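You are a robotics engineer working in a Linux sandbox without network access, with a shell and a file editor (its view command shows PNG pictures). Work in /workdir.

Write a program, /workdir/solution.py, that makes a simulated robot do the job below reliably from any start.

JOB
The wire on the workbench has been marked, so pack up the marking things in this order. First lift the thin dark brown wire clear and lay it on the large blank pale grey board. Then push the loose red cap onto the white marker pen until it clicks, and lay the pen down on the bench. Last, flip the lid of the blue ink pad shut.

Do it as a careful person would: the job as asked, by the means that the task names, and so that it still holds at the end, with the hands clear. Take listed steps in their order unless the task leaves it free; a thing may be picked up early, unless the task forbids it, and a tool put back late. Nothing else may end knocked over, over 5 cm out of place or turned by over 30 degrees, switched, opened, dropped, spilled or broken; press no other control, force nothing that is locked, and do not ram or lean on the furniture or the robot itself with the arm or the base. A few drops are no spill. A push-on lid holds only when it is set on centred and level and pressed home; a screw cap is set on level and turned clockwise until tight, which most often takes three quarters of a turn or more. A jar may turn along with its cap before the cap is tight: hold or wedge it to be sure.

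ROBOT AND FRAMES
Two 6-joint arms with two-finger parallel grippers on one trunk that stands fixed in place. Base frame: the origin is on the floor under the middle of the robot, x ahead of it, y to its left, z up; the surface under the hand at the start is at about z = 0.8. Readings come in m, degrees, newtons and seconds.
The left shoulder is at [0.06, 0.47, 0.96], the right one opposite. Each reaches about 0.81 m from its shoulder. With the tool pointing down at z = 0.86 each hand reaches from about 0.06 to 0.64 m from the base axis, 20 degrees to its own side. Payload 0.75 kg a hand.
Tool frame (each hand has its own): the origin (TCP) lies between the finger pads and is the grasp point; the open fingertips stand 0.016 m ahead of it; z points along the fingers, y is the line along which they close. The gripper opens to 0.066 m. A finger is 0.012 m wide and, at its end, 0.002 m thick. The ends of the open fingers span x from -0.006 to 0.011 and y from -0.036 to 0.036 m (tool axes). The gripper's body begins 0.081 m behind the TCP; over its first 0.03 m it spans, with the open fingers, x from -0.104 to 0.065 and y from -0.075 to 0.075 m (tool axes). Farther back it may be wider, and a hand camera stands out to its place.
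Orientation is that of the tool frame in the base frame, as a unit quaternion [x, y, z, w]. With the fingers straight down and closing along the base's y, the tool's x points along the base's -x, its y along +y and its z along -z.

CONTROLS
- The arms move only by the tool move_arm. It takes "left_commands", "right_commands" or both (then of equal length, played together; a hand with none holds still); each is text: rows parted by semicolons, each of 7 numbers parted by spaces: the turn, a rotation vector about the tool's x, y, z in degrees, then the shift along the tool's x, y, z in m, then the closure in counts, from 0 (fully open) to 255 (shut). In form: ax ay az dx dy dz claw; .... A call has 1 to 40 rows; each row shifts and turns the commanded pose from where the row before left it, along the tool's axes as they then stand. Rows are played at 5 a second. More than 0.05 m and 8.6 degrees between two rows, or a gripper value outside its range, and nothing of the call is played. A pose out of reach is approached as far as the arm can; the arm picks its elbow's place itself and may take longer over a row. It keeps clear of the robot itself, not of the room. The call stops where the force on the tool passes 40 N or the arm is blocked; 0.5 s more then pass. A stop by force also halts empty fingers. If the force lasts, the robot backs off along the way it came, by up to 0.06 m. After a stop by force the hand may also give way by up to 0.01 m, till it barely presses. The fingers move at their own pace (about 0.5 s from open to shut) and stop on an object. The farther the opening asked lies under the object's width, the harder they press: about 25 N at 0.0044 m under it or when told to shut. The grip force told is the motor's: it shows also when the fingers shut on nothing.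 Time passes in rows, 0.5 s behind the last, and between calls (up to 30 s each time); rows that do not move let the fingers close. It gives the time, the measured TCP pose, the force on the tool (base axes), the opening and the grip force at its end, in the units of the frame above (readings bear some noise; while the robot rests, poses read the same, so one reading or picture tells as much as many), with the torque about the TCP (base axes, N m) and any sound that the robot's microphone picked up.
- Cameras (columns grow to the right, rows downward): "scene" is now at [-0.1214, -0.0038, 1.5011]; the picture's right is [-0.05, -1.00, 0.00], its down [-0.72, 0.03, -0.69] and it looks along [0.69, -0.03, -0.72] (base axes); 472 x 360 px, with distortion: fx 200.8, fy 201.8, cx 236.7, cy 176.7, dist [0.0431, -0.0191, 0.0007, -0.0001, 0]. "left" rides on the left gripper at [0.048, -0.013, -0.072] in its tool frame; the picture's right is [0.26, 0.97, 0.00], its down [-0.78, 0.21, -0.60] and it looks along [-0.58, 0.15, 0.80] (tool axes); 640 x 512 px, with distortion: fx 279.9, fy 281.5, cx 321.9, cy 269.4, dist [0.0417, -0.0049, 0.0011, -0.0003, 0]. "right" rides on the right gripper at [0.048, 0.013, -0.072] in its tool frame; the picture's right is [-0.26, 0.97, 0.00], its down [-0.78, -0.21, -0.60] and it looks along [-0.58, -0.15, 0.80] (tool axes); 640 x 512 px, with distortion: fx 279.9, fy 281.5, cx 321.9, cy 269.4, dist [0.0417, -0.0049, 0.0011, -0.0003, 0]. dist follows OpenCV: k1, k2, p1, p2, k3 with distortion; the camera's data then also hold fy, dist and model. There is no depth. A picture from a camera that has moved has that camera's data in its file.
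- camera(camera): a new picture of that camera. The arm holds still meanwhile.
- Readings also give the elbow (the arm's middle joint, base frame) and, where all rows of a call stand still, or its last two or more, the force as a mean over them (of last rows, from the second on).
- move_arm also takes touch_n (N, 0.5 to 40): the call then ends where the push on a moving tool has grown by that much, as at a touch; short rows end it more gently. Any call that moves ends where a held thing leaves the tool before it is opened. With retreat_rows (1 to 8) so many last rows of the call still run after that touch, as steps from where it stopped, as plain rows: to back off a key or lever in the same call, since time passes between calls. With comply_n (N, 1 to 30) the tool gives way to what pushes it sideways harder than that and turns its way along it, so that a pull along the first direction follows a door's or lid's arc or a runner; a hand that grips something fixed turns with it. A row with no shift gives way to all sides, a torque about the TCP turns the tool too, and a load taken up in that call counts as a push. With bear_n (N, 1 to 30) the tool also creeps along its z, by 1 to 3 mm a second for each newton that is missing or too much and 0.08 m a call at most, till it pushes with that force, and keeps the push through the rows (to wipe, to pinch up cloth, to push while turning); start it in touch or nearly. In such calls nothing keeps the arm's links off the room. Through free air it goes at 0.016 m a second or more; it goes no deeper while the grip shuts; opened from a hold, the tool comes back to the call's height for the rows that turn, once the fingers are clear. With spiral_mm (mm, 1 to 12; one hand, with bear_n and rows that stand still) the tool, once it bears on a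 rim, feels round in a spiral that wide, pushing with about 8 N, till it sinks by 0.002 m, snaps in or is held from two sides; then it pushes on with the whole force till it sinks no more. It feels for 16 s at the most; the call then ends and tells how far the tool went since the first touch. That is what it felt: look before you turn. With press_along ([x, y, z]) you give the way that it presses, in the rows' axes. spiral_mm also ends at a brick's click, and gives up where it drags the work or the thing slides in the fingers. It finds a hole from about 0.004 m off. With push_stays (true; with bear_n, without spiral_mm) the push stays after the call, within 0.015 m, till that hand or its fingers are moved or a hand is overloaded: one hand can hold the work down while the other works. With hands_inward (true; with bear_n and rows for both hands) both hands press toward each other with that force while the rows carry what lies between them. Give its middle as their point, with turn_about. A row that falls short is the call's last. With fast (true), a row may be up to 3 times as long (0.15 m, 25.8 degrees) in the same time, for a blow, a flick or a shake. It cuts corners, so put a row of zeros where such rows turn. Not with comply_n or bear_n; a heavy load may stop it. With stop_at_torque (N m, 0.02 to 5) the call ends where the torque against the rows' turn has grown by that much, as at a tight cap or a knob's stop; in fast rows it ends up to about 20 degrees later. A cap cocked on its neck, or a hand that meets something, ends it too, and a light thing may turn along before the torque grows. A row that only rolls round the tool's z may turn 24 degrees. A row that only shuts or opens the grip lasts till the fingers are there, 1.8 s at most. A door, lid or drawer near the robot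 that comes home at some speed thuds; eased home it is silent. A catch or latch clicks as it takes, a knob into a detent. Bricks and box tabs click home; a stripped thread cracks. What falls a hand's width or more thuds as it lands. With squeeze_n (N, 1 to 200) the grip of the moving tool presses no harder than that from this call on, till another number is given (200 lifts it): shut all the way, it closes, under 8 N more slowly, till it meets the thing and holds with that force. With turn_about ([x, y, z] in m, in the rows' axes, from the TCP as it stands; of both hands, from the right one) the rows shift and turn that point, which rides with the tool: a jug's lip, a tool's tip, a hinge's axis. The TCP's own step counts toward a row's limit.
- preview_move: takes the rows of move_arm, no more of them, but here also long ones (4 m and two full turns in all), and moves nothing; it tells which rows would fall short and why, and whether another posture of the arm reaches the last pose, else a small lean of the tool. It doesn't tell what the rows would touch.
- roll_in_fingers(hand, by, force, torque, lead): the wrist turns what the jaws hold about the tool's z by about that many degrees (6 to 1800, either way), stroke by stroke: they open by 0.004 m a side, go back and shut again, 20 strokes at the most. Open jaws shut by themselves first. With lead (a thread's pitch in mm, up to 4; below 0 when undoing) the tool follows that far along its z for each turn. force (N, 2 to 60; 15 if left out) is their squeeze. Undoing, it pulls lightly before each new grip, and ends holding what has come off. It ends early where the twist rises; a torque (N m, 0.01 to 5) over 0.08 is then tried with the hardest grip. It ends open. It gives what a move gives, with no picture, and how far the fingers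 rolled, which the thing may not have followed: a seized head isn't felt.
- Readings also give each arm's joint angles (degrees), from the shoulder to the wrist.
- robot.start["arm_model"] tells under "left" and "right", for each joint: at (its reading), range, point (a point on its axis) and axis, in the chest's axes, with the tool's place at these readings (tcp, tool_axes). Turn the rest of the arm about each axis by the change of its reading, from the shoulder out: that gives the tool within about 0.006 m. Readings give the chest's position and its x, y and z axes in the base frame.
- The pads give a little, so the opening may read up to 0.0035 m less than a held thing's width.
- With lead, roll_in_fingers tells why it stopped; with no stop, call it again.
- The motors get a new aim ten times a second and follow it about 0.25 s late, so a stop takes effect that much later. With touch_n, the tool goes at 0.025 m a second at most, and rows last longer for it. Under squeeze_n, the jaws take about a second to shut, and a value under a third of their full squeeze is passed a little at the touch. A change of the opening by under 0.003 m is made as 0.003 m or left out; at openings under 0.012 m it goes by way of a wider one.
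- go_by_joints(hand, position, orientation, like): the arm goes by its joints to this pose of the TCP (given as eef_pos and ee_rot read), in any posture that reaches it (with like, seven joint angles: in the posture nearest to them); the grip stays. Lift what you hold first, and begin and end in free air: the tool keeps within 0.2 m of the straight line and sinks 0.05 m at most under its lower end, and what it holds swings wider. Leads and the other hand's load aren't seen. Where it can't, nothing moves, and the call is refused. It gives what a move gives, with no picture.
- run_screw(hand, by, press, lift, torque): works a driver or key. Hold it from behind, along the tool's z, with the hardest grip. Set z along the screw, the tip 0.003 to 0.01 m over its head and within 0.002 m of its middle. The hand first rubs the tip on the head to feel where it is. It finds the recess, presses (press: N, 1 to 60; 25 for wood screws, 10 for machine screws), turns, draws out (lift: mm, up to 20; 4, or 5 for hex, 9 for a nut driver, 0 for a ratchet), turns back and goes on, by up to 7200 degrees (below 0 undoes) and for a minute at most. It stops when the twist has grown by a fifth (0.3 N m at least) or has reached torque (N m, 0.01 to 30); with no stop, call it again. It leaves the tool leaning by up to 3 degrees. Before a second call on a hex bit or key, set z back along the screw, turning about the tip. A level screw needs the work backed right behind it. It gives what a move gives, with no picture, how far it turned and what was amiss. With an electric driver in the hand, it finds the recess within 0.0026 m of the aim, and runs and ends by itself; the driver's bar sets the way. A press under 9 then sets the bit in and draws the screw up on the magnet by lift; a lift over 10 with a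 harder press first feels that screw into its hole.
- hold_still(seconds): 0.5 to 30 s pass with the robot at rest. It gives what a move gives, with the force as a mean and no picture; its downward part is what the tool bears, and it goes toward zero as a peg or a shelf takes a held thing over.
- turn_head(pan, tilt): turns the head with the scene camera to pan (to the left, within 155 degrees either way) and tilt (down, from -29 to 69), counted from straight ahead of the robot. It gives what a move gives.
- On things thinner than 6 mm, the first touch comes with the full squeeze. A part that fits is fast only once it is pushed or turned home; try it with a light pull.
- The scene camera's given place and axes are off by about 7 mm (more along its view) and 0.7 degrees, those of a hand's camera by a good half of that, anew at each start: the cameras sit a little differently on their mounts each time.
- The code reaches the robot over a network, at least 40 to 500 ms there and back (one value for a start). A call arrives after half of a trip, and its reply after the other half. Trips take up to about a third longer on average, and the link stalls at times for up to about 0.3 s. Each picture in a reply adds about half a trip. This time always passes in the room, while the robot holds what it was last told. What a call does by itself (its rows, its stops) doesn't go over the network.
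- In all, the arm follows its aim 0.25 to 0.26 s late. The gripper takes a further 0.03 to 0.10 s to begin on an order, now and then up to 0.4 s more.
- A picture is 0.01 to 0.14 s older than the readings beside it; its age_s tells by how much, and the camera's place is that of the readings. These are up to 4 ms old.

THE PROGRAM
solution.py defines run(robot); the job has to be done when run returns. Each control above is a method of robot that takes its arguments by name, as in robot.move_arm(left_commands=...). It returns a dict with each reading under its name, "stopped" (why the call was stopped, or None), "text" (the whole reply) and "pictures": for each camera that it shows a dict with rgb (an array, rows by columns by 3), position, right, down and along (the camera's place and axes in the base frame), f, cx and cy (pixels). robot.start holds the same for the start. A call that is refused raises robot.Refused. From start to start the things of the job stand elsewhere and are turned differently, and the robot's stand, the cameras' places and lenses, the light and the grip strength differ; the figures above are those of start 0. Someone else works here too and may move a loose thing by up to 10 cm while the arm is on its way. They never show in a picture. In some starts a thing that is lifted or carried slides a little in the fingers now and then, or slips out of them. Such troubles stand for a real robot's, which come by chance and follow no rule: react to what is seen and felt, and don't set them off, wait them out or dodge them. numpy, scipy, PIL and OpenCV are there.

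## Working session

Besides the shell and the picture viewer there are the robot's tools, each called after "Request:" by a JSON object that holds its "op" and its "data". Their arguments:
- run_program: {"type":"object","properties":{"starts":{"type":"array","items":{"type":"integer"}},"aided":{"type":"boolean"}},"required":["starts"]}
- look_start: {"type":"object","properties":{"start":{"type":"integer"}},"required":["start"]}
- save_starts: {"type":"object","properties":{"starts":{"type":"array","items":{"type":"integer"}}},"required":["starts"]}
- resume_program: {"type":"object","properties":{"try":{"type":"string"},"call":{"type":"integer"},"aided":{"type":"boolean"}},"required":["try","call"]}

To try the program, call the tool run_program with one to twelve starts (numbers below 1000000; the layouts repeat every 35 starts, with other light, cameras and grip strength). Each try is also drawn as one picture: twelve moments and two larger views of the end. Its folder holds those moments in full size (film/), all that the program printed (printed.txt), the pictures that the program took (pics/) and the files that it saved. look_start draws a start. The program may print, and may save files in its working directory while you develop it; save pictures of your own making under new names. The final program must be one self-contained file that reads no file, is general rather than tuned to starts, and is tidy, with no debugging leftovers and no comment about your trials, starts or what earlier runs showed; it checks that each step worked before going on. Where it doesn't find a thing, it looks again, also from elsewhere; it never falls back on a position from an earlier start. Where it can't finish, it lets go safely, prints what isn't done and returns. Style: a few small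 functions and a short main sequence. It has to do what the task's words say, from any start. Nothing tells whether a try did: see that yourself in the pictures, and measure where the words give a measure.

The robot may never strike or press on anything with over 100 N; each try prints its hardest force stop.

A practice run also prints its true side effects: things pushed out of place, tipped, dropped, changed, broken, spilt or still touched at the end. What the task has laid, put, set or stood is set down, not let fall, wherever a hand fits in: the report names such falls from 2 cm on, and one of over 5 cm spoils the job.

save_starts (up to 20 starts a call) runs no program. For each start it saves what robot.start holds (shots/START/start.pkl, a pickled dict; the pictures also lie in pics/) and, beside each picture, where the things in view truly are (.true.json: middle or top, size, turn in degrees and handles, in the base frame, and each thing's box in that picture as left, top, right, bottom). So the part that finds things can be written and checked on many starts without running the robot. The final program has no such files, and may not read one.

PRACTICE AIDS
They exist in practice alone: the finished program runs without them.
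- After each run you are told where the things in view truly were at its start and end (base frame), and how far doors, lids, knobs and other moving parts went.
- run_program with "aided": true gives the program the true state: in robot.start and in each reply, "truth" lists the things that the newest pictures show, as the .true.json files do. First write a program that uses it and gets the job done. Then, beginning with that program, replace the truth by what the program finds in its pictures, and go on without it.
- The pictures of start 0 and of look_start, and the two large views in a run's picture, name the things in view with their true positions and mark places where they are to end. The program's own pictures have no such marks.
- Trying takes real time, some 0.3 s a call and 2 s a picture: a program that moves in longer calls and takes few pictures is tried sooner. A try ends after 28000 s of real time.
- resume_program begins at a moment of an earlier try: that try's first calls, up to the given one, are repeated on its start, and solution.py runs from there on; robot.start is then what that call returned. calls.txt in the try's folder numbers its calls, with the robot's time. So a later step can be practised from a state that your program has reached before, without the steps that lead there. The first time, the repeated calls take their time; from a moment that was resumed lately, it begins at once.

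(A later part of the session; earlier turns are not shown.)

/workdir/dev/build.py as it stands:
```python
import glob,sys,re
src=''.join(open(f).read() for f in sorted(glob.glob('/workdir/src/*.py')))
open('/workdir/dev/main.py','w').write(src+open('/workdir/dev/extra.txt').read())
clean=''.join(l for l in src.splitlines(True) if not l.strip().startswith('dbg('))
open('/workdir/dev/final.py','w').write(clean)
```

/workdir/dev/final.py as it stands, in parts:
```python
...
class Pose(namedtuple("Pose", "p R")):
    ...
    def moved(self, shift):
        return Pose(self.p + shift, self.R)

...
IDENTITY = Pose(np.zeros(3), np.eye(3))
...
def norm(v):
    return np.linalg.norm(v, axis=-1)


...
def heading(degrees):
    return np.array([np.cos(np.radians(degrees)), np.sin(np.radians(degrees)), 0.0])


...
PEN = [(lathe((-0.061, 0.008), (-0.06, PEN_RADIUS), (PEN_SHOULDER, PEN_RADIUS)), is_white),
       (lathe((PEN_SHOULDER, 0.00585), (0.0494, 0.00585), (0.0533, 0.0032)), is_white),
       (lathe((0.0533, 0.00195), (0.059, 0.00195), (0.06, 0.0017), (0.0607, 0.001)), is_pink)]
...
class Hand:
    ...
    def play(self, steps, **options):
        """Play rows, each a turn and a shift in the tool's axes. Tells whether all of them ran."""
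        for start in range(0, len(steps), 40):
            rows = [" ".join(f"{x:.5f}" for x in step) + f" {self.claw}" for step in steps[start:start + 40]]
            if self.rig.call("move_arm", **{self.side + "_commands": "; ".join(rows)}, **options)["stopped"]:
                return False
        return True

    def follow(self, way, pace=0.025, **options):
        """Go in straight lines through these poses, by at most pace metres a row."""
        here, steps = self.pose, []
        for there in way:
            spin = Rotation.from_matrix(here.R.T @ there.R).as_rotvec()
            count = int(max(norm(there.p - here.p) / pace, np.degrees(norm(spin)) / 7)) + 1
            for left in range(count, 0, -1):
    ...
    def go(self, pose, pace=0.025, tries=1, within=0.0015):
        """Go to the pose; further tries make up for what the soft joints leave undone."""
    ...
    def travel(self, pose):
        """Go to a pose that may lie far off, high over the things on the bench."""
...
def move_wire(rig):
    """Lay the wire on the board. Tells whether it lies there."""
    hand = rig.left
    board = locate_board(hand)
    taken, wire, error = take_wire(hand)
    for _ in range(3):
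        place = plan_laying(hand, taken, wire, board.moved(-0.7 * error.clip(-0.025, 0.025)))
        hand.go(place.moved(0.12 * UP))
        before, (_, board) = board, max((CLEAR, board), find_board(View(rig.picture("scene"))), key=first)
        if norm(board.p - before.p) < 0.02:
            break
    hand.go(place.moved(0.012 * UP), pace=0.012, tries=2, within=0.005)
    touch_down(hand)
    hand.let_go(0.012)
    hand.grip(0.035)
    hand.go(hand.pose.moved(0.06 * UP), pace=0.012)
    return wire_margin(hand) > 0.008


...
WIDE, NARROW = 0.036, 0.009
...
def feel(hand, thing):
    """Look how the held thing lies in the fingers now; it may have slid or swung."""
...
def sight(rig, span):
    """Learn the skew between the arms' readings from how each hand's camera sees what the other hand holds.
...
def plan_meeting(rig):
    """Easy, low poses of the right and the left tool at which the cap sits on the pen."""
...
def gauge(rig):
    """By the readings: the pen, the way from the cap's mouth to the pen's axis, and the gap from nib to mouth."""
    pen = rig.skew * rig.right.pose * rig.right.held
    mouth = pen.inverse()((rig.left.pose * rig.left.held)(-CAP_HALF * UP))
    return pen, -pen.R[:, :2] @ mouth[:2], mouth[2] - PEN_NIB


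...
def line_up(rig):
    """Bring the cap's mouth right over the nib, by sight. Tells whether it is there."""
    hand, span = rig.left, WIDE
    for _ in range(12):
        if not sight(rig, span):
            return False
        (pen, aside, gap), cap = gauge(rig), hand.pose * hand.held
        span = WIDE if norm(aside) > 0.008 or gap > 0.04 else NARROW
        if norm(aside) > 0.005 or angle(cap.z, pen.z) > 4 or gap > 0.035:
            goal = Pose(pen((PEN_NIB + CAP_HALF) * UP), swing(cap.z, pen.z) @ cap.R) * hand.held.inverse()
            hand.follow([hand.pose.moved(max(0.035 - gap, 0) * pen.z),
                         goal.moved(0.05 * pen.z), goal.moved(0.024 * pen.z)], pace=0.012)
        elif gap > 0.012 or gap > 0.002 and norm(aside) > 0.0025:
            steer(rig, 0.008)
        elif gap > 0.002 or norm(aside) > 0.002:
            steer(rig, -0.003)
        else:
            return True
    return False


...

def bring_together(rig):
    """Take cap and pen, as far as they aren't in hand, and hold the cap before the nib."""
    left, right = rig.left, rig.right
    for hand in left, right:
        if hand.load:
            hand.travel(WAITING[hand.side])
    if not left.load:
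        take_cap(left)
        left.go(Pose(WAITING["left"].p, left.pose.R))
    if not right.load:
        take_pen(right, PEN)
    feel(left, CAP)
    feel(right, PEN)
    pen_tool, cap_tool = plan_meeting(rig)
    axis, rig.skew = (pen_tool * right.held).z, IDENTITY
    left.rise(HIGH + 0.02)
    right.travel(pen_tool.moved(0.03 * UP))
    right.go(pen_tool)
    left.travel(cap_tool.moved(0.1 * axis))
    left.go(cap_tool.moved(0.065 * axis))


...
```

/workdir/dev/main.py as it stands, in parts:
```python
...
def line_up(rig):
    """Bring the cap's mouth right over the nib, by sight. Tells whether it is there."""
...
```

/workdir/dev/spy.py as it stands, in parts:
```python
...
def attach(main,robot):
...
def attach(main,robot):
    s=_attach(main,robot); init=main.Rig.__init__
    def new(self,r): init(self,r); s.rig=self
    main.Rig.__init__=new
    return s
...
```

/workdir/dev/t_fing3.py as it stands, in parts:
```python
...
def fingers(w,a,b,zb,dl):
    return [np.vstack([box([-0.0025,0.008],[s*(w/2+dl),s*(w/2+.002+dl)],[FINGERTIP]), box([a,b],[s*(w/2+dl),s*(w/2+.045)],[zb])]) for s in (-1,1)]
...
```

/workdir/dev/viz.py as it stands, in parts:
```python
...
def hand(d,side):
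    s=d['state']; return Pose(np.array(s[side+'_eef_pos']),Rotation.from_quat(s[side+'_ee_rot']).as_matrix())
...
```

```bash
cd /workdir && python3 - <<'E'
p='src/g_cap.py'; s=open(p).read()
s=s.replace('''    hand, span = rig.left, WIDE
    for _ in range(12):
        if not sight(rig, span):
            return False
        (pen, aside, gap), cap = gauge(rig), hand.pose * hand.held
        span = WIDE if norm(aside) > 0.008 or gap > 0.04 else NARROW
        if''','''    hand = rig.left
    for _ in range(12):
        (pen, aside, gap), cap = gauge(rig), hand.pose * hand.held
        if''')
s=s.replace('''        else:
            return True
    return False


def slide_on''','''        else:
            return True
        if not sight(rig, WIDE if norm(aside) > 0.008 or gap > 0.04 else NARROW):
            break
    return False


def slide_on''')
s=s.replace('''def bring_together(rig):
    """Take cap and pen, as far as they aren't in hand, and hold the cap before the nib."""
''','''def take_both(rig):
    """Take cap and pen, as far as they aren't in hand, and look how they lie in the fingers."""
''')
s=s.replace('''    feel(right, PEN)
    pen_tool, cap_tool = plan_meeting(rig)
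    axis, rig.skew = (pen_tool * right.held).z, IDENTITY
''','''    feel(right, PEN)


def bring_together(rig):
    """Hold the cap before the nib, at one place after another. Tells whether the cameras have seen the two there."""
    left, right = rig.left, rig.right
    pen_tool, cap_tool = plan_meeting(rig)
    pen, rig.skew = pen_tool * right.held, IDENTITY
''')
s=s.replace('''    left.travel(cap_tool.moved(0.1 * axis))
    left.go(cap_tool.moved(0.065 * axis))
''','''    left.travel(cap_tool.moved(0.1 * pen.z))
    for aside in 0.0, *(0.022 * pen.R @ heading(d) for d in (0, 120, 240)):
        left.go(cap_tool.moved(0.07 * pen.z + aside), tries=2, within=0.008)
        if sight(rig, WIDE):
            return True
    return False
''')
s=s.replace('''    bring_together(rig)
    rig.heard = ""
''','''    take_both(rig)
    if not bring_together(rig):
        return False
    rig.heard = ""
''')
open(p,'w').write(s)
E
python3 dev/build.py; sed -n '/^def line_up/,/^def plan_resting/p' dev/final.py; cat dev/faulty.py | head -60; cat dev/spy.py; cat dev/summ.py
```

```text
def line_up(rig):
    """Bring the cap's mouth right over the nib, by sight. Tells whether it is there."""
    hand = rig.left
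    for _ in range(12):
        (pen, aside, gap), cap = gauge(rig), hand.pose * hand.held
        if norm(aside) > 0.005 or angle(cap.z, pen.z) > 4 or gap > 0.035:
            goal = Pose(pen((PEN_NIB + CAP_HALF) * UP), swing(cap.z, pen.z) @ cap.R) * hand.held.inverse()
            hand.follow([hand.pose.moved(max(0.035 - gap, 0) * pen.z),
                         goal.moved(0.05 * pen.z), goal.moved(0.024 * pen.z)], pace=0.012)
        elif gap > 0.012 or gap > 0.002 and norm(aside) > 0.0025:
            steer(rig, 0.008)
        elif gap > 0.002 or norm(aside) > 0.002:
            steer(rig, -0.003)
        else:
            return True
        if not sight(rig, WIDE if norm(aside) > 0.008 or gap > 0.04 else NARROW):
            break
    return False


def slide_on(rig):
    """Slide the cap on from the nib. Tells whether it has passed the rim of the pen's neck."""
    steer(rig, -0.004)
    for _ in range(4):
        pen, aside, gap = gauge(rig)
        if gap < -0.012:
            return True
        rig.left.go(swung(rig.left, 0.7 * aside).moved(-0.005 * pen.z), pace=0.003)
    return gauge(rig)[2] < -0.012


def push_home(rig):
    """Push the cap along the pen, harder and harder. Tells whether it has clicked."""
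    for force in 8, 12, 16, 20:
        rig.left.press(-gauge(rig)[0].z, force, 8)
        if "snap" in rig.heard or "click" in rig.heard:
            return True
    return False


def take_both(rig):
    """Take cap and pen, as far as they aren't in hand, and look how they lie in the fingers."""
    left, right = rig.left, rig.right
    for hand in left, right:
        if hand.load:
            hand.travel(WAITING[hand.side])
    if not left.load:
        take_cap(left)
        left.go(Pose(WAITING["left"].p, left.pose.R))
    if not right.load:
        take_pen(right, PEN)
    feel(left, CAP)
    feel(right, PEN)


def bring_together(rig):
    """Hold the cap before the nib, at one place after another. Tells whether the cameras have seen the two there."""
    left, right = rig.left, rig.right
    pen_tool, cap_tool = plan_meeting(rig)
    pen, rig.skew = pen_tool * right.held, IDENTITY
    left.rise(HIGH + 0.02)
    right.travel(pen_tool.moved(0.03 * UP))
    right.go(pen_tool)
    left.travel(cap_tool.moved(0.1 * pen.z))
    for aside in 0.0, *(0.022 * pen.R @ heading(d) for d in (0, 120, 240)):
        left.go(cap_tool.moved(0.07 * pen.z + aside), tries=2, within=0.008)
        if sight(rig, WIDE):
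            return True
    return False


def cap_pen(rig):
    """Push the cap onto the pen. Tells whether it has clicked."""
    take_both(rig)
    if not bring_together(rig):
        return False
    rig.heard = ""
    for _ in range(5):
        lined_up = line_up(rig)
        clicked = lined_up and slide_on(rig) and push_home(rig)
        if clicked:
            rig.left.let_go(0.045)
        rig.left.go(rig.left.pose.moved(0.06 * gauge(rig)[0].z), pace=0.008)
        if clicked or not lined_up:
            break
    return clicked


def plan_resting(hand):
import sys,os,traceback; sys.path.insert(0,'/workdir/dev')
import main, spy, numpy as np
# (function in the call stack, nth such call, hand)
FAULTS=eval(open('/workdir/dev/faults.txt').read())
def pick():
    os.makedirs('/tmp/faults',exist_ok=True)
    for k in range(100):
        try: os.close(os.open('/tmp/faults/%d'%k,os.O_CREAT|os.O_EXCL)); return FAULTS[k%len(FAULTS)]
        except FileExistsError: pass
def run(robot):
    s=spy.attach(main,robot); where,nth,side=pick(); print('FAULT',where,nth,side); spy.log('* FAULT',where,nth,side)
    call=main.Rig.call; count=[0]
    def new(self,control,**kw):
        stack='/'.join(x.name for x in traceback.extract_stack())
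        if where in stack and getattr(self,side).load:
            count[0]+=1
            if count[0]==nth:
                spy.log('* INJECT')
                s.move_arm(**{side+'_commands':'0 0 0 0 0 0 140; 0 0 0 0 0 0 140; 0 0 0 0 0 0 140'})
                s.move_arm(**{side+'_commands':'0 0 0 0 0 0 255'})
        return call(self,control,**kw)
    main.Rig.call=new
    main.run(s)
import pickle,sys,time,traceback,numpy as np
np.set_printoptions(precision=4,suppress=True,linewidth=220)
def log(*a):
    with open('log.txt','a') as f: print(*a,file=f)
class Spy:
    def __init__(s,robot):
        s.robot=robot; s.start=robot.start; s.Refused=robot.Refused; s.state=dict(robot.start); s.n=0; s.k=0; s.truth={}
        for t in robot.start.get('truth',[]): s.truth[t['name']]=t
    def __getattr__(s,name):
        def f(**kw):
            fr=[x.name for x in traceback.extract_stack()[:-1] if x.filename.endswith(('main.py','solution.py')) and x.name not in('call','play','run','picture','follow')]
            try: r=getattr(s.robot,name)(**kw)
            except s.Refused as e: log('   REFUSED',name,'/'.join(fr),str(e)[:200]); raise
            s.state.update(r); s.k+=1
            for t in r.get('truth') or []: s.truth[t['name']]=t
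            if name=='camera':
                s.n+=1; tag=['run']+[x for x in fr if x not in('look','<lambda>','<listcomp>','<genexpr>')]; tag=tag[-1]
                pickle.dump({'rig':rigstate(s),'call':s.k,'pic':r['pictures'][kw['camera']],'state':{k:v for k,v in s.state.items() if k not in('pictures','text','arm_model')},'truth':r.get('truth')},open(f"{s.n:03d}_{kw['camera']}_{tag}.pkl",'wb'))
                log('#%d PIC %d %s'%(s.k,s.n,kw['camera']),'/'.join(fr))
            else:
                out=''
                for sd in ('left','right'):
                    if kw.get('hand')==sd or sd+'_commands' in kw or name=='hold_still':
                        out+=' %s %s F%s o%.4f g%.0f'%(sd[0].upper(),np.array(s.state[sd+'_eef_pos']),np.array(s.state[sd+'_ft_force']).round(0),s.state[sd+'_opening'],s.state[sd+'_grip_force'])
                log('#%d t%.1f %s'%(s.k,s.state['t'],'/'.join(fr[-3:])),out,'STOP '+str(r['stopped']) if r['stopped'] else '')
            for l in r['text'].split('\n'):
                if l.strip() and not l.startswith(('t:','left_','right_','chest','head','left joints','right joints','taken')): log('      >>',l[:200])
            return r
        return f
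def attach(main,robot):
    s=Spy(robot)
    def dbg(*a):
        out=[]
        for x in a:
            if isinstance(x,main.Pose): out.append('[p%s z%s]'%(x.p,x.z.round(3)))
            elif isinstance(x,str) and x.startswith('@'): out.append(str({k:v for k,v in s.truth.get(x[1:],{}).items() if k in('centre','yaw','tilt','now')}))
            elif isinstance(x,(float,np.floating)): out.append('%.4f'%x)
            else: out.append(x)
        log('    *',*out)
    main.dbg=dbg
    return s
    
_attach=attach
def attach(main,robot):
    s=_attach(main,robot); init=main.Rig.__init__
    def new(self,r): init(self,r); s.rig=self
    main.Rig.__init__=new
    return s
def rigstate(s):
    r=s.__dict__.get('rig')
    return r and {'skew':tuple(r.skew),'pad':r.pad and (tuple(r.pad.pose),r.pad.lid),'place':r.pen_place and tuple(r.pen_place),**{h.side:dict(mount=h.mount and tuple(h.mount),held=tuple(h.held),load=h.load,claw=h.claw) for h in (r.left,r.right)}}
import sys,re,glob
for r in sorted(sum([glob.glob('/workdir/runs/'+a+'*') for a in sys.argv[1:]],[]),key=lambda r:(r.split('_')[0],int(r.split('start')[1].split('_')[0]))):
    L=open(r+'/log.txt').read().splitlines(); n=lambda k: sum(k in l for l in L)
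    val=lambda k,i=2: [l.split()[i] for l in L if k in l]
    print(r.split('/')[-1],'homes w%d c%d p%d l%d'%tuple(n('* home_in '+k) for k in ('wire','cap','pen','ink')),'margin',*val('* laid 0')+val('* laid -'),
      'sights',n('* sight'),'slide',n('* slide_on'),'push',*[l.split()[2]+'/'+l.split()[3][:5] for l in L if '* push' in l],'layp',n('* laid pen'),'lid',*val('* lid height',3),
      *(['setups',n('* set_up')] if n('* set_up') else []),*[l for l in L if '* FAULT' in l])
    k=0
    for i,l in enumerate(L):
        if 'STOP' in l or 'REFUSED' in l or ('>>' in l and 'snap' not in l and 'stops so far' not in l and not ('thud' in l and 'press' in L[i-1])):
            k+=1
            if k<4: print('     ',(re.sub(r'\s+',' ',L[i-1])[:50]+' ' if '>>' in l else '')+re.sub(r'\s+',' ',l)[:130])
    P=[l for l in open(r+'/printed.txt').read().splitlines() if l.strip() and 'FAULT' not in l]
    if P: print('      printed:',str(P[-3:])[:200])
```

```bash
cd /workdir && python3 - <<'E'
p='src/g_cap.py'; s=open(p).read()
s=s.replace('''    if not bring_together(rig):
        return False
    rig.heard = ""
    for _ in range(5):
        lined_up = line_up(rig)
''','''    seen, rig.heard = bring_together(rig), ""
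    for _ in range(5):
        lined_up = seen and line_up(rig)
''')
s=s.replace('''        if clicked or not lined_up:
            break
    return clicked''','''        if clicked or not lined_up:
            break
        seen = sight(rig, WIDE)
    return clicked''')
open(p,'w').write(s)
E
python3 dev/build.py
cat > dev/allspots.py <<'E'
import sys; sys.path.insert(0,'/workdir/dev')
import main, spy
def run(robot):
    s=spy.attach(main,robot); sight=main.sight; n=[0]
    def new(rig,span):
        n[0]+=1; ok=sight(rig,span)
        if n[0]<4: rig.skew=main.IDENTITY; return False
        return ok
    main.sight=new
    main.run(s)
E
cp dev/allspots.py solution.py
```

```text
(no output)
```

Request:
{"op": "run_program", "data": {"starts": [323,1133,188,201,272,270], "aided": true}}

```text
start 323: the program ran to its end; ended at 234 s after 172 calls; force stops 0; side effects: none; picture: runs/046_start323/film.png
truly, at the start (base frame, m): brown wire middle [0.524, -0.032, 0.803]; blank backing board middle [0.617, 0.273, 0.801], turned 32.0 degrees; marker pen middle [0.299, -0.18, 0.809], turned -90.0 degrees; ink pad lid middle [0.519, -0.375, 0.84], turned to 110.1 degrees (shut 0.0, open 179.0); marker cap middle [0.33, -0.05, 0.82], turned -90.0 degrees; staple gun middle [0.426, -0.466, 0.811], turned -73.0 degrees; staple gun lever middle [0.382, -0.468, 0.811], turned to -0.0 degrees (shut 0.0, open 26.0); staple magazine middle [0.462, -0.486, 0.811], slid to 0.0003 (shut 0.0, open 0.09); ink pad middle [0.573, -0.376, 0.807], turned 88.0 degrees; magazine catch middle [0.456, -0.529, 0.811], turned to -0.0 degrees (shut 0.0, open 28.0)
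truly, at the end (base frame, m): brown wire middle [0.6, 0.273, 0.806]; blank backing board middle [0.606, 0.27, 0.801], turned 33.0 degrees; marker pen middle [0.325, -0.182, 0.809], turned -89.0 degrees; ink pad lid middle [0.574, -0.377, 0.814], turned to -0.0 degrees (shut 0.0, open 179.0); staple gun lever middle [0.382, -0.468, 0.811], turned to -0.0 degrees (shut 0.0, open 26.0); staple gun middle [0.426, -0.466, 0.811], turned -73.0 degrees; magazine catch middle [0.456, -0.529, 0.811], turned to -0.0 degrees (shut 0.0, open 28.0); staple magazine middle [0.462, -0.486, 0.811], slid to 0.0003 (shut 0.0, open 0.09); packing tape roll middle [0.411, -0.638, 0.799], turned -90.0 degrees; board offcut middle [0.419, -0.593, 0.776], turned -90.0 degrees; board offcut middle [0.493, -0.483, 0.801], turned -90.0 degrees; staple box middle [0.563, -0.618, 0.789], turned 179.0 degrees; marker cap middle [0.271, -0.183, 0.809], turned 91.0 degrees; ink pad middle [0.574, -0.377, 0.807], turned 88.0 degrees; foam board strip middle [0.463, -0.773, 0.777], turned -37.0 degrees; foam board strip middle [0.457, -0.789, 0.782], turned -37.0 degrees
truly, parts that move: ink pad lid turns from 0 (shut) to 179 (open) degrees: 110.1 at the start, -0 to 110.1 on the way, -0 at the end; staple gun lever turns from 0 (shut) to 26 (open) degrees: -0 at the start, -0 to -0 on the way, -0 at the end; staple magazine slides from 0 (shut) to 90 (open) mm: 0.3 at the start, 0.3 to 0.3 on the way, 0.3 at the end; magazine catch turns from 0 (shut) to 28 (open) degrees: -0 at the start, -0 to -0 on the way, -0 at the end

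start 1133: the program ran to its end; ended at 319 s after 177 calls; force stops 0; side effects: none; picture: runs/046_start1133/film.png
truly, at the start (base frame, m): brown wire middle [0.524, -0.032, 0.803]; blank backing board middle [0.415, 0.315, 0.801], turned 115.0 degrees; marker pen middle [0.299, -0.18, 0.809], turned -90.0 degrees; ink pad lid middle [0.631, -0.331, 0.84], turned to 110.1 degrees (shut 0.0, open 179.0); marker cap middle [0.33, -0.05, 0.82], turned -90.0 degrees; staple gun lever middle [0.382, -0.468, 0.811], turned to -0.0 degrees (shut 0.0, open 26.0); staple gun middle [0.426, -0.466, 0.811], turned -73.0 degrees; board offcut middle [0.493, -0.483, 0.801], turned -90.0 degrees; ink pad middle [0.58, -0.312, 0.807], turned -110.0 degrees; board offcut middle [0.419, -0.593, 0.776], turned -90.0 degrees; packing tape roll middle [0.411, -0.638, 0.799], turned -90.0 degrees; moulding chip middle [0.458, -0.625, 0.777], turned -90.0 degrees
truly, at the end (base frame, m): brown wire middle [0.411, 0.326, 0.806]; blank backing board middle [0.413, 0.314, 0.801], turned 115.0 degrees; marker pen middle [0.332, -0.175, 0.809], turned -90.0 degrees; ink pad lid middle [0.573, -0.312, 0.814], turned to -0.0 degrees (shut 0.0, open 179.0); staple gun lever middle [0.382, -0.468, 0.811], turned to -0.0 degrees (shut 0.0, open 26.0); staple gun middle [0.426, -0.466, 0.811], turned -73.0 degrees; magazine catch middle [0.456, -0.529, 0.811], turned to -0.0 degrees (shut 0.0, open 28.0); staple magazine middle [0.462, -0.486, 0.811], slid to 0.0003 (shut 0.0, open 0.09); packing tape roll middle [0.411, -0.638, 0.799], turned -90.0 degrees; board offcut middle [0.419, -0.593, 0.776], turned -90.0 degrees; board offcut middle [0.493, -0.483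, 0.801], turned -90.0 degrees; marker cap middle [0.278, -0.175, 0.809], turned 90.0 degrees; staple box middle [0.563, -0.618, 0.789], turned 179.0 degrees; ink pad middle [0.573, -0.312, 0.807], turned -112.0 degrees; foam board strip middle [0.463, -0.773, 0.777], turned -37.0 degrees; foam board strip middle [0.457, -0.789, 0.782], turned -37.0 degrees
truly, parts that move: ink pad lid turns from 0 (shut) to 179 (open) degrees: 110.1 at the start, -0 to 110.1 on the way, -0 at the end; staple gun lever turns from 0 (shut) to 26 (open) degrees: -0 at the start, -0 to -0 on the way, -0 at the end; staple magazine slides from 0 (shut) to 90 (open) mm: 0.3 at the start, 0.3 to 0.3 on the way, 0.3 at the end; magazine catch turns from 0 (shut) to 28 (open) degrees: -0 at the start, -0 to -0 on the way, -0 at the end

start 188: the program ran to its end; ended at 252 s after 178 calls; force stops 0; side effects: none; picture: runs/046_start188/film.png
truly, at the start (base frame, m): brown wire middle [0.524, -0.032, 0.803]; blank backing board middle [0.415, 0.315, 0.801], turned 115.0 degrees; marker pen middle [0.299, -0.18, 0.809], turned -90.0 degrees; ink pad lid middle [0.631, -0.331, 0.84], turned to 110.1 degrees (shut 0.0, open 179.0); marker cap middle [0.33, -0.05, 0.82], turned -90.0 degrees; staple gun middle [0.426, -0.466, 0.811], turned -73.0 degrees; staple gun lever middle [0.382, -0.468, 0.811], turned to -0.0 degrees (shut 0.0, open 26.0); ink pad middle [0.58, -0.312, 0.807], turned -110.0 degrees; magazine catch middle [0.456, -0.529, 0.811], turned to -0.0 degrees (shut 0.0, open 28.0)
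truly, at the end (base frame, m): brown wire middle [0.411, 0.325, 0.806]; blank backing board middle [0.412, 0.314, 0.801], turned 116.0 degrees; marker pen middle [0.33, -0.182, 0.809], turned -91.0 degrees; ink pad lid middle [0.574, -0.313, 0.814], turned to -0.0 degrees (shut 0.0, open 179.0); staple gun lever middle [0.382, -0.468, 0.811], turned to -0.0 degrees (shut 0.0, open 26.0); staple gun middle [0.426, -0.466, 0.811], turned -73.0 degrees; magazine catch middle [0.456, -0.529, 0.811], turned to -0.0 degrees (shut 0.0, open 28.0); staple magazine middle [0.462, -0.486, 0.811], slid to 0.0003 (shut 0.0, open 0.09); packing tape roll middle [0.411, -0.638, 0.799], turned -90.0 degrees; board offcut middle [0.419, -0.593, 0.776], turned -90.0 degrees; board offcut middle [0.493, -0.483, 0.801], turned -90.0 degrees; marker cap middle [0.276, -0.181, 0.809], turned 89.0 degrees; staple box middle [0.563, -0.618, 0.789], turned 179.0 degrees; ink pad middle [0.574, -0.313, 0.807], turned -112.0 degrees; foam board strip middle [0.463, -0.773, 0.777], turned -37.0 degrees; foam board strip middle [0.457, -0.789, 0.782], turned -37.0 degrees
truly, parts that move: ink pad lid turns from 0 (shut) to 179 (open) degrees: 110.1 at the start, -0 to 110.1 on the way, -0 at the end; staple gun lever turns from 0 (shut) to 26 (open) degrees: -0 at the start, -0 to -0 on the way, -0 at the end; magazine catch turns from 0 (shut) to 28 (open) degrees: -0 at the start, -0 to -0 on the way, -0 at the end; staple magazine slides from 0 (shut) to 90 (open) mm: 0.3 at the start, 0.3 to 0.3 on the way, 0.3 at the end

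start 201: the program ran to its end; ended at 245 s after 167 calls; force stops 0; side effects: none; picture: runs/046_start201/film.png
truly, at the start (base frame, m): brown wire middle [0.524, -0.082, 0.803]; blank backing board middle [0.417, 0.235, 0.801], turned 169.0 degrees; marker pen middle [0.299, -0.23, 0.809], turned -90.0 degrees; ink pad lid middle [0.364, -0.253, 0.84], turned to 110.1 degrees (shut 0.0, open 179.0); marker cap middle [0.33, -0.1, 0.82], turned -90.0 degrees; staple gun middle [0.426, -0.516, 0.811], turned -73.0 degrees; staple gun lever middle [0.382, -0.518, 0.811], turned to -0.0 degrees (shut 0.0, open 26.0); ink pad middle [0.418, -0.247, 0.807], turned 96.0 degrees; staple magazine middle [0.462, -0.536, 0.811], slid to 0.0003 (shut 0.0, open 0.09); magazine catch middle [0.456, -0.579, 0.811], turned to -0.0 degrees (shut 0.0, open 28.0); board offcut middle [0.419, -0.643, 0.776], turned -90.0 degrees; packing tape roll middle [0.411, -0.688, 0.799], turned -90.0 degrees; moulding chip middle [0.458, -0.675, 0.777], turned -90.0 degrees; staple box middle [0.563, -0.668, 0.789], turned 179.0 degrees; moulding length middle [0.665, -0.599, 0.782], turned -1.0 degrees
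truly, at the end (base frame, m): brown wire middle [0.398, 0.239, 0.809]; blank backing board middle [0.417, 0.235, 0.801], turned 169.0 degrees; marker pen middle [0.305, -0.201, 0.809], turned -76.0 degrees; ink pad lid middle [0.42, -0.246, 0.814], turned to -0.0 degrees (shut 0.0, open 179.0); staple gun lever middle [0.382, -0.518, 0.811], turned to -0.0 degrees (shut 0.0, open 26.0); staple gun middle [0.426, -0.516, 0.811], turned -73.0 degrees; staple magazine middle [0.462, -0.536, 0.811], slid to 0.0003 (shut 0.0, open 0.09); magazine catch middle [0.456, -0.579, 0.811], turned to -0.0 degrees (shut 0.0, open 28.0); board offcut middle [0.493, -0.533, 0.801], turned -90.0 degrees; board offcut middle [0.419, -0.643, 0.776], turned -90.0 degrees; packing tape roll middle [0.411, -0.688, 0.799], turned -90.0 degrees; moulding chip middle [0.458, -0.675, 0.777], turned -90.0 degrees; marker cap middle [0.253, -0.214, 0.809], turned 104.0 degrees; ink pad middle [0.42, -0.246, 0.807], turned 97.0 degrees; staple box middle [0.563, -0.668, 0.789], turned 179.0 degrees; foam board strip middle [0.463, -0.823, 0.777], turned -37.0 degrees
truly, parts that move: ink pad lid turns from 0 (shut) to 179 (open) degrees: 110.1 at the start, -0 to 110.1 on the way, -0 at the end; staple gun lever turns from 0 (shut) to 26 (open) degrees: -0 at the start, -0 to -0 on the way, -0 at the end; staple magazine slides from 0 (shut) to 90 (open) mm: 0.3 at the start, 0.3 to 0.3 on the way, 0.3 at the end; magazine catch turns from 0 (shut) to 28 (open) degrees: -0 at the start, -0 to -0 on the way, -0 at the end

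start 272: the program ran to its end; ended at 253 s after 196 calls; force stops 0; side effects: none; picture: runs/046_start272/film.png
truly, at the start (base frame, m): brown wire middle [0.524, -0.032, 0.803]; blank backing board middle [0.562, 0.227, 0.801], turned -172.0 degrees; marker pen middle [0.299, -0.18, 0.809], turned -90.0 degrees; ink pad lid middle [0.446, -0.288, 0.84], turned to 110.1 degrees (shut 0.0, open 179.0); marker cap middle [0.33, -0.05, 0.82], turned -90.0 degrees; staple gun middle [0.426, -0.466, 0.811], turned -73.0 degrees; staple gun lever middle [0.382, -0.468, 0.811], turned to -0.0 degrees (shut 0.0, open 26.0); staple magazine middle [0.462, -0.486, 0.811], slid to 0.0003 (shut 0.0, open 0.09); board offcut middle [0.493, -0.483, 0.801], turned -90.0 degrees; magazine catch middle [0.456, -0.529, 0.811], turned to -0.0 degrees (shut 0.0, open 28.0); ink pad middle [0.454, -0.234, 0.807], turned 172.0 degrees; board offcut middle [0.419, -0.593, 0.776], turned -90.0 degrees; packing tape roll middle [0.411, -0.638, 0.799], turned -90.0 degrees; moulding chip middle [0.458, -0.625, 0.777], turned -90.0 degrees; staple box middle [0.563, -0.618, 0.789], turned 179.0 degrees; moulding length middle [0.665, -0.549, 0.782], turned -1.0 degrees
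truly, at the end (base frame, m): brown wire middle [0.542, 0.233, 0.806]; blank backing board middle [0.558, 0.235, 0.801], turned -172.0 degrees; marker pen middle [0.319, -0.177, 0.809], turned -90.0 degrees; ink pad lid middle [0.453, -0.234, 0.814], turned to -0.0 degrees (shut 0.0, open 179.0); staple gun lever middle [0.382, -0.468, 0.811], turned to -0.0 degrees (shut 0.0, open 26.0); staple gun middle [0.426, -0.466, 0.811], turned -73.0 degrees; magazine catch middle [0.456, -0.529, 0.811], turned to -0.0 degrees (shut 0.0, open 28.0); staple magazine middle [0.462, -0.486, 0.811], slid to 0.0003 (shut 0.0, open 0.09); packing tape roll middle [0.411, -0.638, 0.799], turned -90.0 degrees; board offcut middle [0.419, -0.593, 0.776], turned -90.0 degrees; board offcut middle [0.493, -0.483, 0.801], turned -90.0 degrees; ink pad middle [0.453, -0.234, 0.807], turned 172.0 degrees; staple box middle [0.563, -0.618, 0.789], turned 179.0 degrees; marker cap middle [0.265, -0.177, 0.809], turned 90.0 degrees; foam board strip middle [0.463, -0.773, 0.777], turned -37.0 degrees; foam board strip middle [0.457, -0.789, 0.782], turned -37.0 degrees
truly, parts that move: ink pad lid turns from 0 (shut) to 179 (open) degrees: 110.1 at the start, -0 to 110.1 on the way, -0 at the end; staple gun lever turns from 0 (shut) to 26 (open) degrees: -0 at the start, -0 to -0 on the way, -0 at the end; staple magazine slides from 0 (shut) to 90 (open) mm: 0.3 at the start, 0.3 to 0.3 on the way, 0.3 at the end; magazine catch turns from 0 (shut) to 28 (open) degrees: -0 at the start, -0 to -0 on the way, -0 at the end

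start 270: the program ran to its end; ended at 246 s after 172 calls; force stops 0; side effects: none; picture: runs/046_start270/film.png
truly, at the start (base frame, m): brown wire middle [0.524, -0.032, 0.803]; blank backing board middle [0.531, 0.279, 0.801], turned -30.0 degrees; marker pen middle [0.299, -0.18, 0.809], turned -90.0 degrees; ink pad lid middle [0.492, -0.141, 0.84], turned to 110.1 degrees (shut 0.0, open 179.0); marker cap middle [0.33, -0.05, 0.82], turned -90.0 degrees; ink pad middle [0.439, -0.154, 0.807], turned -76.0 degrees; staple gun middle [0.426, -0.466, 0.811], turned -73.0 degrees; staple gun lever middle [0.382, -0.468, 0.811], turned to -0.0 degrees (shut 0.0, open 26.0); staple magazine middle [0.462, -0.486, 0.811], slid to 0.0003 (shut 0.0, open 0.09); magazine catch middle [0.456, -0.529, 0.811], turned to -0.0 degrees (shut 0.0, open 28.0)
truly, at the end (base frame, m): brown wire middle [0.514, 0.264, 0.806]; blank backing board middle [0.53, 0.279, 0.801], turned -30.0 degrees; marker pen middle [0.317, -0.178, 0.809], turned -90.0 degrees; ink pad lid middle [0.435, -0.156, 0.814], turned to -0.0 degrees (shut 0.0, open 179.0); staple gun lever middle [0.382, -0.468, 0.811], turned to -0.0 degrees (shut 0.0, open 26.0); staple gun middle [0.426, -0.466, 0.811], turned -73.0 degrees; magazine catch middle [0.456, -0.529, 0.811], turned to -0.0 degrees (shut 0.0, open 28.0); staple magazine middle [0.462, -0.486, 0.811], slid to 0.0003 (shut 0.0, open 0.09); packing tape roll middle [0.411, -0.638, 0.799], turned -90.0 degrees; board offcut middle [0.419, -0.593, 0.776], turned -90.0 degrees; board offcut middle [0.493, -0.483, 0.801], turned -90.0 degrees; staple box middle [0.563, -0.618, 0.789], turned 179.0 degrees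; marker cap middle [0.263, -0.178, 0.809], turned 90.0 degrees; foam board strip middle [0.463, -0.773, 0.777], turned -37.0 degrees; foam board strip middle [0.457, -0.789, 0.782], turned -37.0 degrees; foam board strip middle [0.422, -0.81, 0.782], turned -37.0 degrees
truly, parts that move: ink pad lid turns from 0 (shut) to 179 (open) degrees: 110.1 at the start, -0 to 110.1 on the way, -0 at the end; staple gun lever turns from 0 (shut) to 26 (open) degrees: -0 at the start, -0 to -0 on the way, -0 at the end; staple magazine slides from 0 (shut) to 90 (open) mm: 0.3 at the start, 0.3 to 0.3 on the way, 0.3 at the end; magazine catch turns from 0 (shut) to 28 (open) degrees: -0 at the start, -0 to -0 on the way, -0 at the end
```

```bash
cd /workdir && cp dev/fallback_044.py solution.py; python3 dev/summ.py 046; for d in runs/046_*; do echo $d; grep "fitted\|\* sight\|\* expect" $d/log.txt | sed 's/ *\* //' | tr '\n' ' ' | sed 's/\(sight [^s]*tilt [0-9.]*\)/\1\n/g' | head -6; done
```

```text
046_start188 homes w2 c2 p2 l2 margin 0.0531 sights 8 slide 4 push 8/-25.4 12/-26.8 layp 1 lid 0.0201
046_start201 homes w2 c2 p2 l2 margin 0.0585 sights 7 slide 4 push 8/-25.6 layp 1 lid 0.0147
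046_start270 homes w2 c2 p2 l3 margin 0.0555 sights 8 slide 4 push 8/-25.5 layp 1 lid 0.0171
046_start272 homes w2 c2 p2 l2 margin 0.0474 sights 9 slide 4 push 8/-25.4 12/-26.2 layp 1 lid 0.0154
046_start323 homes w2 c2 p2 l2 margin 0.0374 sights 8 slide 4 push 8/-26.0 12/-27.2 layp 1 lid 0.0165
046_start1133 homes w2 c2 p2 l2 margin 0.0460 sights 8 slide 4 push 8/-25.4 12/-26.4 layp 1 lid 0.0196
runs/046_start1133
fitted [0.02 0.13] fitted [0.49 0.04] expect [ 0.3  0.2 -0.1] gap 44.4 tilt 0.5 sight 0.5297 [ 0.3  0.2 -0.1] gap 44.4 tilt 0.5  fitted [0.03 0.13] fitted [0.09 0.13] expect [-2.4 18.1  1.2] gap 44.0 tilt 1.1
 sight 0.2243 [-2.4 18.1  1.2] gap 44.0 tilt 1.1  fitted [0.07 0.  ] fitted [0.61 0.27] expect [22.4 -5.1 -6.7] gap 48.3 tilt 0.6
 sight 0.8774 [ -1.  -27.4   2.3] gap 39.5 tilt 4.5  fitted [0.04 0.11] fitted [0.68 0.06] expect [-12.  -13.    3.4] gap 49.2 tilt 0.7
 sight 0.7359 [-37.5 -34.8  15. ] gap 39.6 tilt 4.6  fitted [0.71 0.79] fitted [0.71 0.79] expect [-1.   3.7  0.2] gap 40.5 tilt 1.3
 sight 1.5055 [-2.2  2.6  0.7] gap 40.4 tilt 4.3  fitted [0.58 0.76] fitted [0.58 0.76] expect [-0.7  1.1  0.2] gap 24.6 tilt 0.1
 sight 1.3433 [-0.4  1.1  0.1] gap 24.5 tilt 0.5  fitted [0.63 0.7 ] fitted [0.63 0.7 ] expect [ 0.2 -0.4 -0.1] gap 7.3 tilt 0.4
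runs/046_start188
fitted [0.05 0.05] fitted [0.38 0.03] expect [-0.8 -2.3  0.3] gap 54.5 tilt 0.8 sight 0.4105 [-0.8 -2.3  0.3] gap 54.5 tilt 0.8  fitted [0.08 0.12] fitted [0.14 0.13] expect [-4.2 12.   1.4] gap 51.6 tilt 0.9
 sight 0.2698 [-4.2 12.   1.4] gap 51.6 tilt 0.9  fitted [0.11 0.  ] fitted [0.56 0.18] expect [ 18.7 -11.1  -5.8] gap 54.4 tilt 1.3
 sight 0.7438 [  1.7 -29.1   2.9] gap 33.5 tilt 6.6  fitted [0.1  0.11] fitted [0.68 0.05] expect [-13.1 -18.9   4.2] gap 56.8 tilt 1.4
 sight 0.7260 [-31.2 -38.4  13.6] gap 38.5 tilt 6.4  fitted [0.43 0.18] fitted [0.54 0.38] expect [-1.2  3.9  0.3] gap 38.6 tilt 1.1
 sight 0.9200 [-9.4  1.4  3.2] gap 48.4 tilt 4.8  fitted [0.58 0.54] fitted [0.59 0.55] expect [ 0.6  0.6 -0.2] gap 25.3 tilt 0.1
 sight 1.1414 [ 1.5  1.  -0.5] gap 23.8 tilt 1.8  fitted [0.63 0.37] fitted [0.7  0.39] expect [-0.1  0.2  0. ] gap 5.6 tilt 1.3
runs/046_start201
fitted [0.26 0.05] fitted [0.55 0.04] expect [ 1.1  4.6 -0.6] gap 49.0 tilt 0.7 sight 0.5930 [-12.9  -5.8   6.4] gap 45.3 tilt 4.4  fitted [0.03 0.02] fitted [0.6  0.07] expect [-4.7 18.7  2.2] gap 43.8 tilt 0.3
 sight 0.6662 [-16.4   8.2   7. ] gap 37.6 tilt 3.6  fitted [0.13 0.  ] fitted [0.8  0.49] expect [20.4 -7.4 -9. ] gap 47.9 tilt 0.7
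 sight 1.2926 [  2.5 -17.3   0. ] gap 47.6 tilt 4.8  fitted [0.19 0.06] fitted [0.72 0.  ] expect [-10.4 -11.4   4.8] gap 53.7 tilt 0.6
 sight 0.7171 [-29.2 -21.3  16.7] gap 52.3 tilt 5.0  fitted [0.67 0.44] fitted [0.67 0.45] expect [-4.3 -1.6  2. ] gap 33.7 tilt 0.5
 sight 1.1212 [-2.8 -1.8  1.3] gap 32.1 tilt 0.5  fitted [0.6  0.52] fitted [0.6  0.52] expect [-0.2 -0.6  0.1] gap 7.0 tilt 0.7
 sight 1.1106 [-0.9 -1.1  0.4] gap 6.5 tilt 0.9  fitted [0.59 0.57] fitted [0.57 0.56] expect [ 0.6 -0.2 -0.3] gap -2.6 tilt 1.4
runs/046_start270
fitted [0.18 0.  ] fitted [0.66 0.99] expect [0.1 2.3 0.1] gap 44.1 tilt 0.7 sight 1.6496 [18.7 23.2 -4.4] gap 45.9 tilt 3.9  fitted [0.07 0.09] fitted [0.75 0.  ] expect [ 2.2 21.5  0.2] gap 46.1 tilt 0.5
 sight 0.7542 [24.7 39.8 -5.1] gap 43.4 tilt 1.8  fitted [0.04 0.  ] fitted [0.85 0.65] expect [17.3 -9.8 -6. ] gap 46.8 tilt 1.0
 sight 1.5007 [ 36.6  10.7 -11.4] gap 48.2 tilt 4.5  fitted [0.16 0.01] fitted [0.59 0.7 ] expect [-16.8 -10.4   4.9] gap 47.4 tilt 1.1
 sight 1.2969 [ 2.  10.6  0.4] gap 48.9 tilt 4.5  fitted [0.62 0.69] fitted [0.61 0.69] expect [ 0.6  7.2 -0.2] gap 41.7 tilt 1.8
 sight 1.3133 [-0.3  6.8  0.1] gap 40.3 tilt 1.9  fitted [0.76 0.59] fitted [0.75 0.59] expect [-1.9 -4.3  0.4] gap 20.4 tilt 1.0
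 sight 1.3451 [-2.6 -3.9  0.5] gap 21.7 tilt 1.8  fitted [0.75 0.58] fitted [0.76 0.57] expect [-0.1 -0.5  0. ] gap 9.6 tilt 1.1
runs/046_start272
fitted [0.18 0.02] fitted [0.63 0.35] expect [ 1.5  4.1 -0.6] gap 46.8 tilt 0.9 sight 0.9793 [-13.2   0.5   4.4] gap 53.3 tilt 5.8  fitted [0.2  0.17] fitted [0.49 0.32] expect [-0.7 17.3  0.2] gap 40.9 tilt 0.6
 sight 0.8045 [-16.1  15.    3.7] gap 47.2 tilt 4.4  fitted [0.12 0.  ] fitted [0.1  0.69] expect [ 17.1 -10.3  -5.7] gap 46.9 tilt 0.1
 sight 0.7875 [  3.1 -12.7  -1.3] gap 51.2 tilt 1.9  fitted [0.24 0.04] fitted [0.46 0.02] expect [-15.6 -11.5   5.5] gap 46.7 tilt 0.6
 sight 0.4828 [-15.6 -11.5   5.5] gap 46.7 tilt 0.6  fitted [0.18 0.15] fitted [0.59 0.32] expect [ 0.9  4.2 -0.4] gap 45.0 tilt 0.4
 sight 0.9145 [-13.4   1.4   4.7] gap 50.5 tilt 5.1  fitted [0.69 0.56] fitted [0.69 0.56] expect [-0.9 -0.8  0.3] gap 24.7 tilt 0.2
 sight 1.2463 [-1.1 -2.1  0.4] gap 23.6 tilt 0.7  fitted [0.64 0.53] fitted [0.64 0.54] expect [ 0.6  0.  -0.2] gap 7.5 tilt 0.8
runs/046_start323
fitted [0.14 0.08] fitted [0.4  0.28] expect [ 2.3  3.4 -0.7] gap 44.3 tilt 0.8 sight 0.6755 [26.5 10.3 -7.2] gap 46.2 tilt 2.1  fitted [0.17 0.04] fitted [0.59 1.  ] expect [12.1 19.4 -3.1] gap 40.5 tilt 0.8
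 sight 1.5856 [38.5 27.8 -7.1] gap 47.7 tilt 4.4  fitted [0.17 0.  ] fitted [0.34 0.17] expect [ 10.6 -17.2  -3.6] gap 43.6 tilt 1.1
 sight 0.5134 [ 10.6 -17.2  -3.6] gap 43.6 tilt 1.1  fitted [0.08 0.07] fitted [0.4  0.18] expect [-17.1  -0.1   5.3] gap 45.9 tilt 1.4
 sight 0.5770 [ 7.7  8.2 -1.9] gap 49.1 tilt 2.1  fitted [0.58 0.56] fitted [0.57 0.56] expect [ 3.3  2.5 -1. ] gap 38.5 tilt 1.7
 sight 1.1470 [ 2.5  3.7 -0.6] gap 44.7 tilt 2.1  fitted [0.8  0.49] fitted [0.82 0.49] expect [-0.4 -0.4  0.1] gap 22.6 tilt 0.1
 sight 1.3035 [-1.9  0.5  0.5] gap 23.7 tilt 1.1  fitted [0.78 0.49] fitted [0.77 0.5 ] expect [-0.1  0.   0. ] gap 8.7 tilt 0.3
```

```bash
cd /workdir && ls runs/046_start201/pics/*.png | xargs -n1 basename | tr '\n' ' '; sed -n 20,72p runs/046_start201/log.txt | cut -c1-170; python3 - <<'E'
import cv2,glob,numpy as np
r='/workdir/runs/046_start201/'
fs=sorted(glob.glob(r+'pics/*_scene.png'))
ims=[cv2.resize(cv2.imread(f)[100:260,80:260],None,fx=2.5,fy=2.5,interpolation=cv2.INTER_CUBIC) for f in (fs[2],fs[3],fs[4],fs[-1])]
L=sorted(glob.glob(r+'pics/*_left.png'))
b=[cv2.resize(cv2.imread(f),(450,360)) for f in L[-12:-8]]
cv2.imwrite('/tmp/a.png',np.vstack([np.hstack(ims),np.hstack(b)]))
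E
```

```text
000_left.png 000_right.png 000_scene.png 005_right.png 008_left.png 011_scene.png 013_scene.png 016_left.png 020_left.png 034_scene.png 051_scene.png 052_scene.png 054_scene.png 056_left.png 058_left.png 070_scene.png 073_right.png 076_right.png 090_left.png 091_right.png 102_left.png 103_right.png 105_left.png 106_right.png 110_left.png 111_right.png 113_left.png 114_right.png 117_left.png 118_right.png 124_left.png 125_right.png 129_left.png 130_right.png 139_scene.png 140_right.png 157_right.png 161_scene.png 163_right.png 165_right.png 194_right.png     * wire? 0.2500 [0.2472 0.333  0.803 ] 0.1309 0.7442 31 0.0000 0.0000
    * wire? 0.2500 [ 0.5034 -0.0338  0.803 ] 0.1277 0.2952 52 1.0000 0.0694
    * wire? 0.4000 [0.2463 0.3302 0.803 ] 0.1299 0.7556 29 0.0000 0.0000
    * wire [ 0.5298 -0.077   0.803 ] {'centre': [0.524, -0.082, 0.803]}
#12 t20.4 take_wire/home_in/travel  L [0.4154 0.0157 0.9494] F[-9. 14. -0.] o0.0661 g0 
#13 t21.5 home_in/travel/go  L [0.4201 0.0051 0.9296] F[ 2. -1.  4.] o0.0661 g0 
#14 PIC 5 left attempt/move_wire/take_wire/home_in/look
    * track 0.5527 [-0.008  0.004  0.   ]
    * wire [ 0.5218 -0.073   0.803 ] {'centre': [0.524, -0.082, 0.803]}
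    * home_in wire 0.1200 [p[ 0.5069 -0.0696  0.8188] z[ 0.481 -0.427 -0.766]] [p[ 0.5053 -0.0701  0.8188] z[ 0.495 -0.41  -0.766]]
#15 t24.1 take_wire/home_in/go  L [ 0.4743 -0.0499  0.854 ] F[-14.  20.   1.] o0.0661 g0 
#16 t25.2 take_wire/home_in/go  L [ 0.4806 -0.0492  0.8582] F[-15.  20.   2.] o0.0661 g0 
#17 PIC 6 left attempt/move_wire/take_wire/home_in/look
    * track 0.4685 [ 0.    -0.004  0.   ]
    * wire [ 0.5218 -0.077   0.803 ] {'centre': [0.524, -0.082, 0.803]}
    * home_in wire 0.0400 [p[ 0.5053 -0.0701  0.8188] z[ 0.495 -0.41  -0.766]] [p[ 0.5053 -0.0741  0.8188] z[ 0.495 -0.41  -0.766]]
#18 t27.1 take_wire/pick_up/grip  L [ 0.4816 -0.0493  0.8589] F[-3.  4.  4.] o0.0350 g0 
#19 t28.7 take_wire/pick_up/go  L [ 0.4983 -0.0687  0.8244] F[-18.  24.   3.] o0.0350 g0 
#20 t29.6 take_wire/pick_up/go  L [ 0.5014 -0.0704  0.8273] F[-18.  24.   3.] o0.0350 g0 
#21 t31.6 pick_up/touch_down/press  L [ 0.5028 -0.0713  0.8165] F[-12.  16.   7.] o0.0350 g0 
#22 t33.5 pick_up/touch_down/press  L [ 0.503  -0.0715  0.8165] F[-18.  24.   7.] o0.0350 g0 
#23 t35.5 pick_up/touch_down/press  L [ 0.5032 -0.0717  0.8164] F[-11.  12.   9.] o0.0350 g0 
#24 t36.4 pick_up/touch_down/go  L [ 0.5033 -0.0717  0.8164] F[-8. 11.  7.] o0.0350 g0 
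#25 t37.5 pick_up/take/grip  L [ 0.5083 -0.0672  0.8161] F[-5.  9.  9.] o0.0039 g23 
#26 t40.9 move_wire/take_wire/lift  L [ 0.5036 -0.0666  0.9062] F[-2.  3. -9.] o0.0039 g22 
    * laying -39.2313 40.4968 0.4488 [p[0.388  0.2475 0.8187] z[ 0.255 -0.042 -0.966]]
#27 t44.6 attempt/move_wire/go  L [0.3897 0.2441 0.9503] F[ 12. -10.  -2.] o0.0039 g23 
#28 PIC 7 scene attempt/move_wire
    * find_board 0.7063 [0.426 0.24  0.   ] 168 {'centre': [0.417, 0.235, 0.801], 'yaw': 169.0, 'tilt': 0}
    * board [p[0.428 0.242 0.803] z[0. 0. 1.]] [p[0.426 0.24  0.803] z[0. 0. 1.]] {'centre': [0.417, 0.235, 0.801], 'yaw': 169.0, 'tilt': 0}
#29 t50.7 attempt/move_wire/go  L [0.3904 0.2457 0.8421] F[ 3. -3.  7.] o0.0039 g23 
#30 t51.6 attempt/move_wire/go  L [0.3882 0.2492 0.8306] F[ 2. -0.  6.] o0.0039 g23 
#31 t53.5 move_wire/touch_down/press  L [0.3884 0.2487 0.8246] F[ 3. -2.  7.] o0.0039 g23 
#32 t55.4 move_wire/touch_down/press  L [0.3887 0.2483 0.8219] F[ 1. -1.  9.] o0.0039 g23 
#33 t57.4 move_wire/touch_down/press  L [0.3887 0.2483 0.8217] F[ 3. -1.  8.] o0.0039 g23 
#34 t59.3 move_wire/touch_down/press  L [0.3887 0.2481 0.8216] F[-8.  7.  8.] o0.0039 g23 
#35 t60.2 move_wire/touch_down/go  L [0.3886 0.248  0.8217] F[-1.  0.  8.] o0.0039 g23 
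#36 t62.2 move_wire/let_go/grip  L [0.3892 0.2484 0.8218] F[ 2. -2. -0.] o0.0118 g0 
#37 t63.3 attempt/move_wire/grip  L [0.3885 0.2479 0.8216] F[-1.  1.  1.] o0.0347 g0 
#38 t65.0 attempt/move_wire/go  L [0.3832 0.2516 0.8655] F[ -2.   1. -10.] o0.0347 g0 
#39 t66.5 travel/rise/go  L [0.3694 0.2528 0.9581] F[-1.  1. -8.] o0.0347 g0 
#40 t68.4 overview/park/travel  L [0.2831 0.4997 1.0157] F[13.  0.  3.] o0.0347 g0 
#41 PIC 8 scene attempt/move_wire/wire_margin/locate_board/look_round/overview
    * find_pad 0.6805 0.6939 [p[ 0.425  -0.2446  0.8   ] z[0. 0. 1.]] 90.0000 110 {'centre': [0.418, -0.247, 0.807], 'yaw': 96.0, 'tilt': 0} {'centre': [0.364, -0.253, 0.
    * find_board 0.8655 [0.428 0.242 0.   ] 168 {'centre': [0.417, 0.235, 0.801], 'yaw': 169.0, 'tilt': 0}
#42 PIC 9 scene attempt/move_wire/wire_margin/search/look_round/overview
    * find_pad 0.6654 0.6899 [p[ 0.4267 -0.2434  0.8   ] z[0. 0. 1.]] 96.0000 110 {'centre': [0.418, -0.247, 0.807], 'yaw': 96.0, 'tilt': 0} {'centre': [0.364, -0.253, 0.
    * wire? 0.0800 [0.4059 0.2461 0.803 ] 0.2315 0.3187 85 1.0000 0.1307
    * wire? 0.1400 [0.4059 0.2461 0.803 ] 0.2315 0.3187 85 1.0000 0.1307
    * wire? 0.2500 [0.4045 0.2455 0.803 ] 0.2295 0.3214 84 1.0000 0.1301
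    * laid 0.0585 {'centre': [0.398, 0.239, 0.809]}
#43 t74.9 take_cap/home_in/grip  L [0.2815 0.4998 1.0155] F[-2.  0. -2.] o0.0658 g0 
#44 PIC 10 scene attempt/pack_pen/cap_pen/take_both/take_cap/home_in/search/look_round/overview
```

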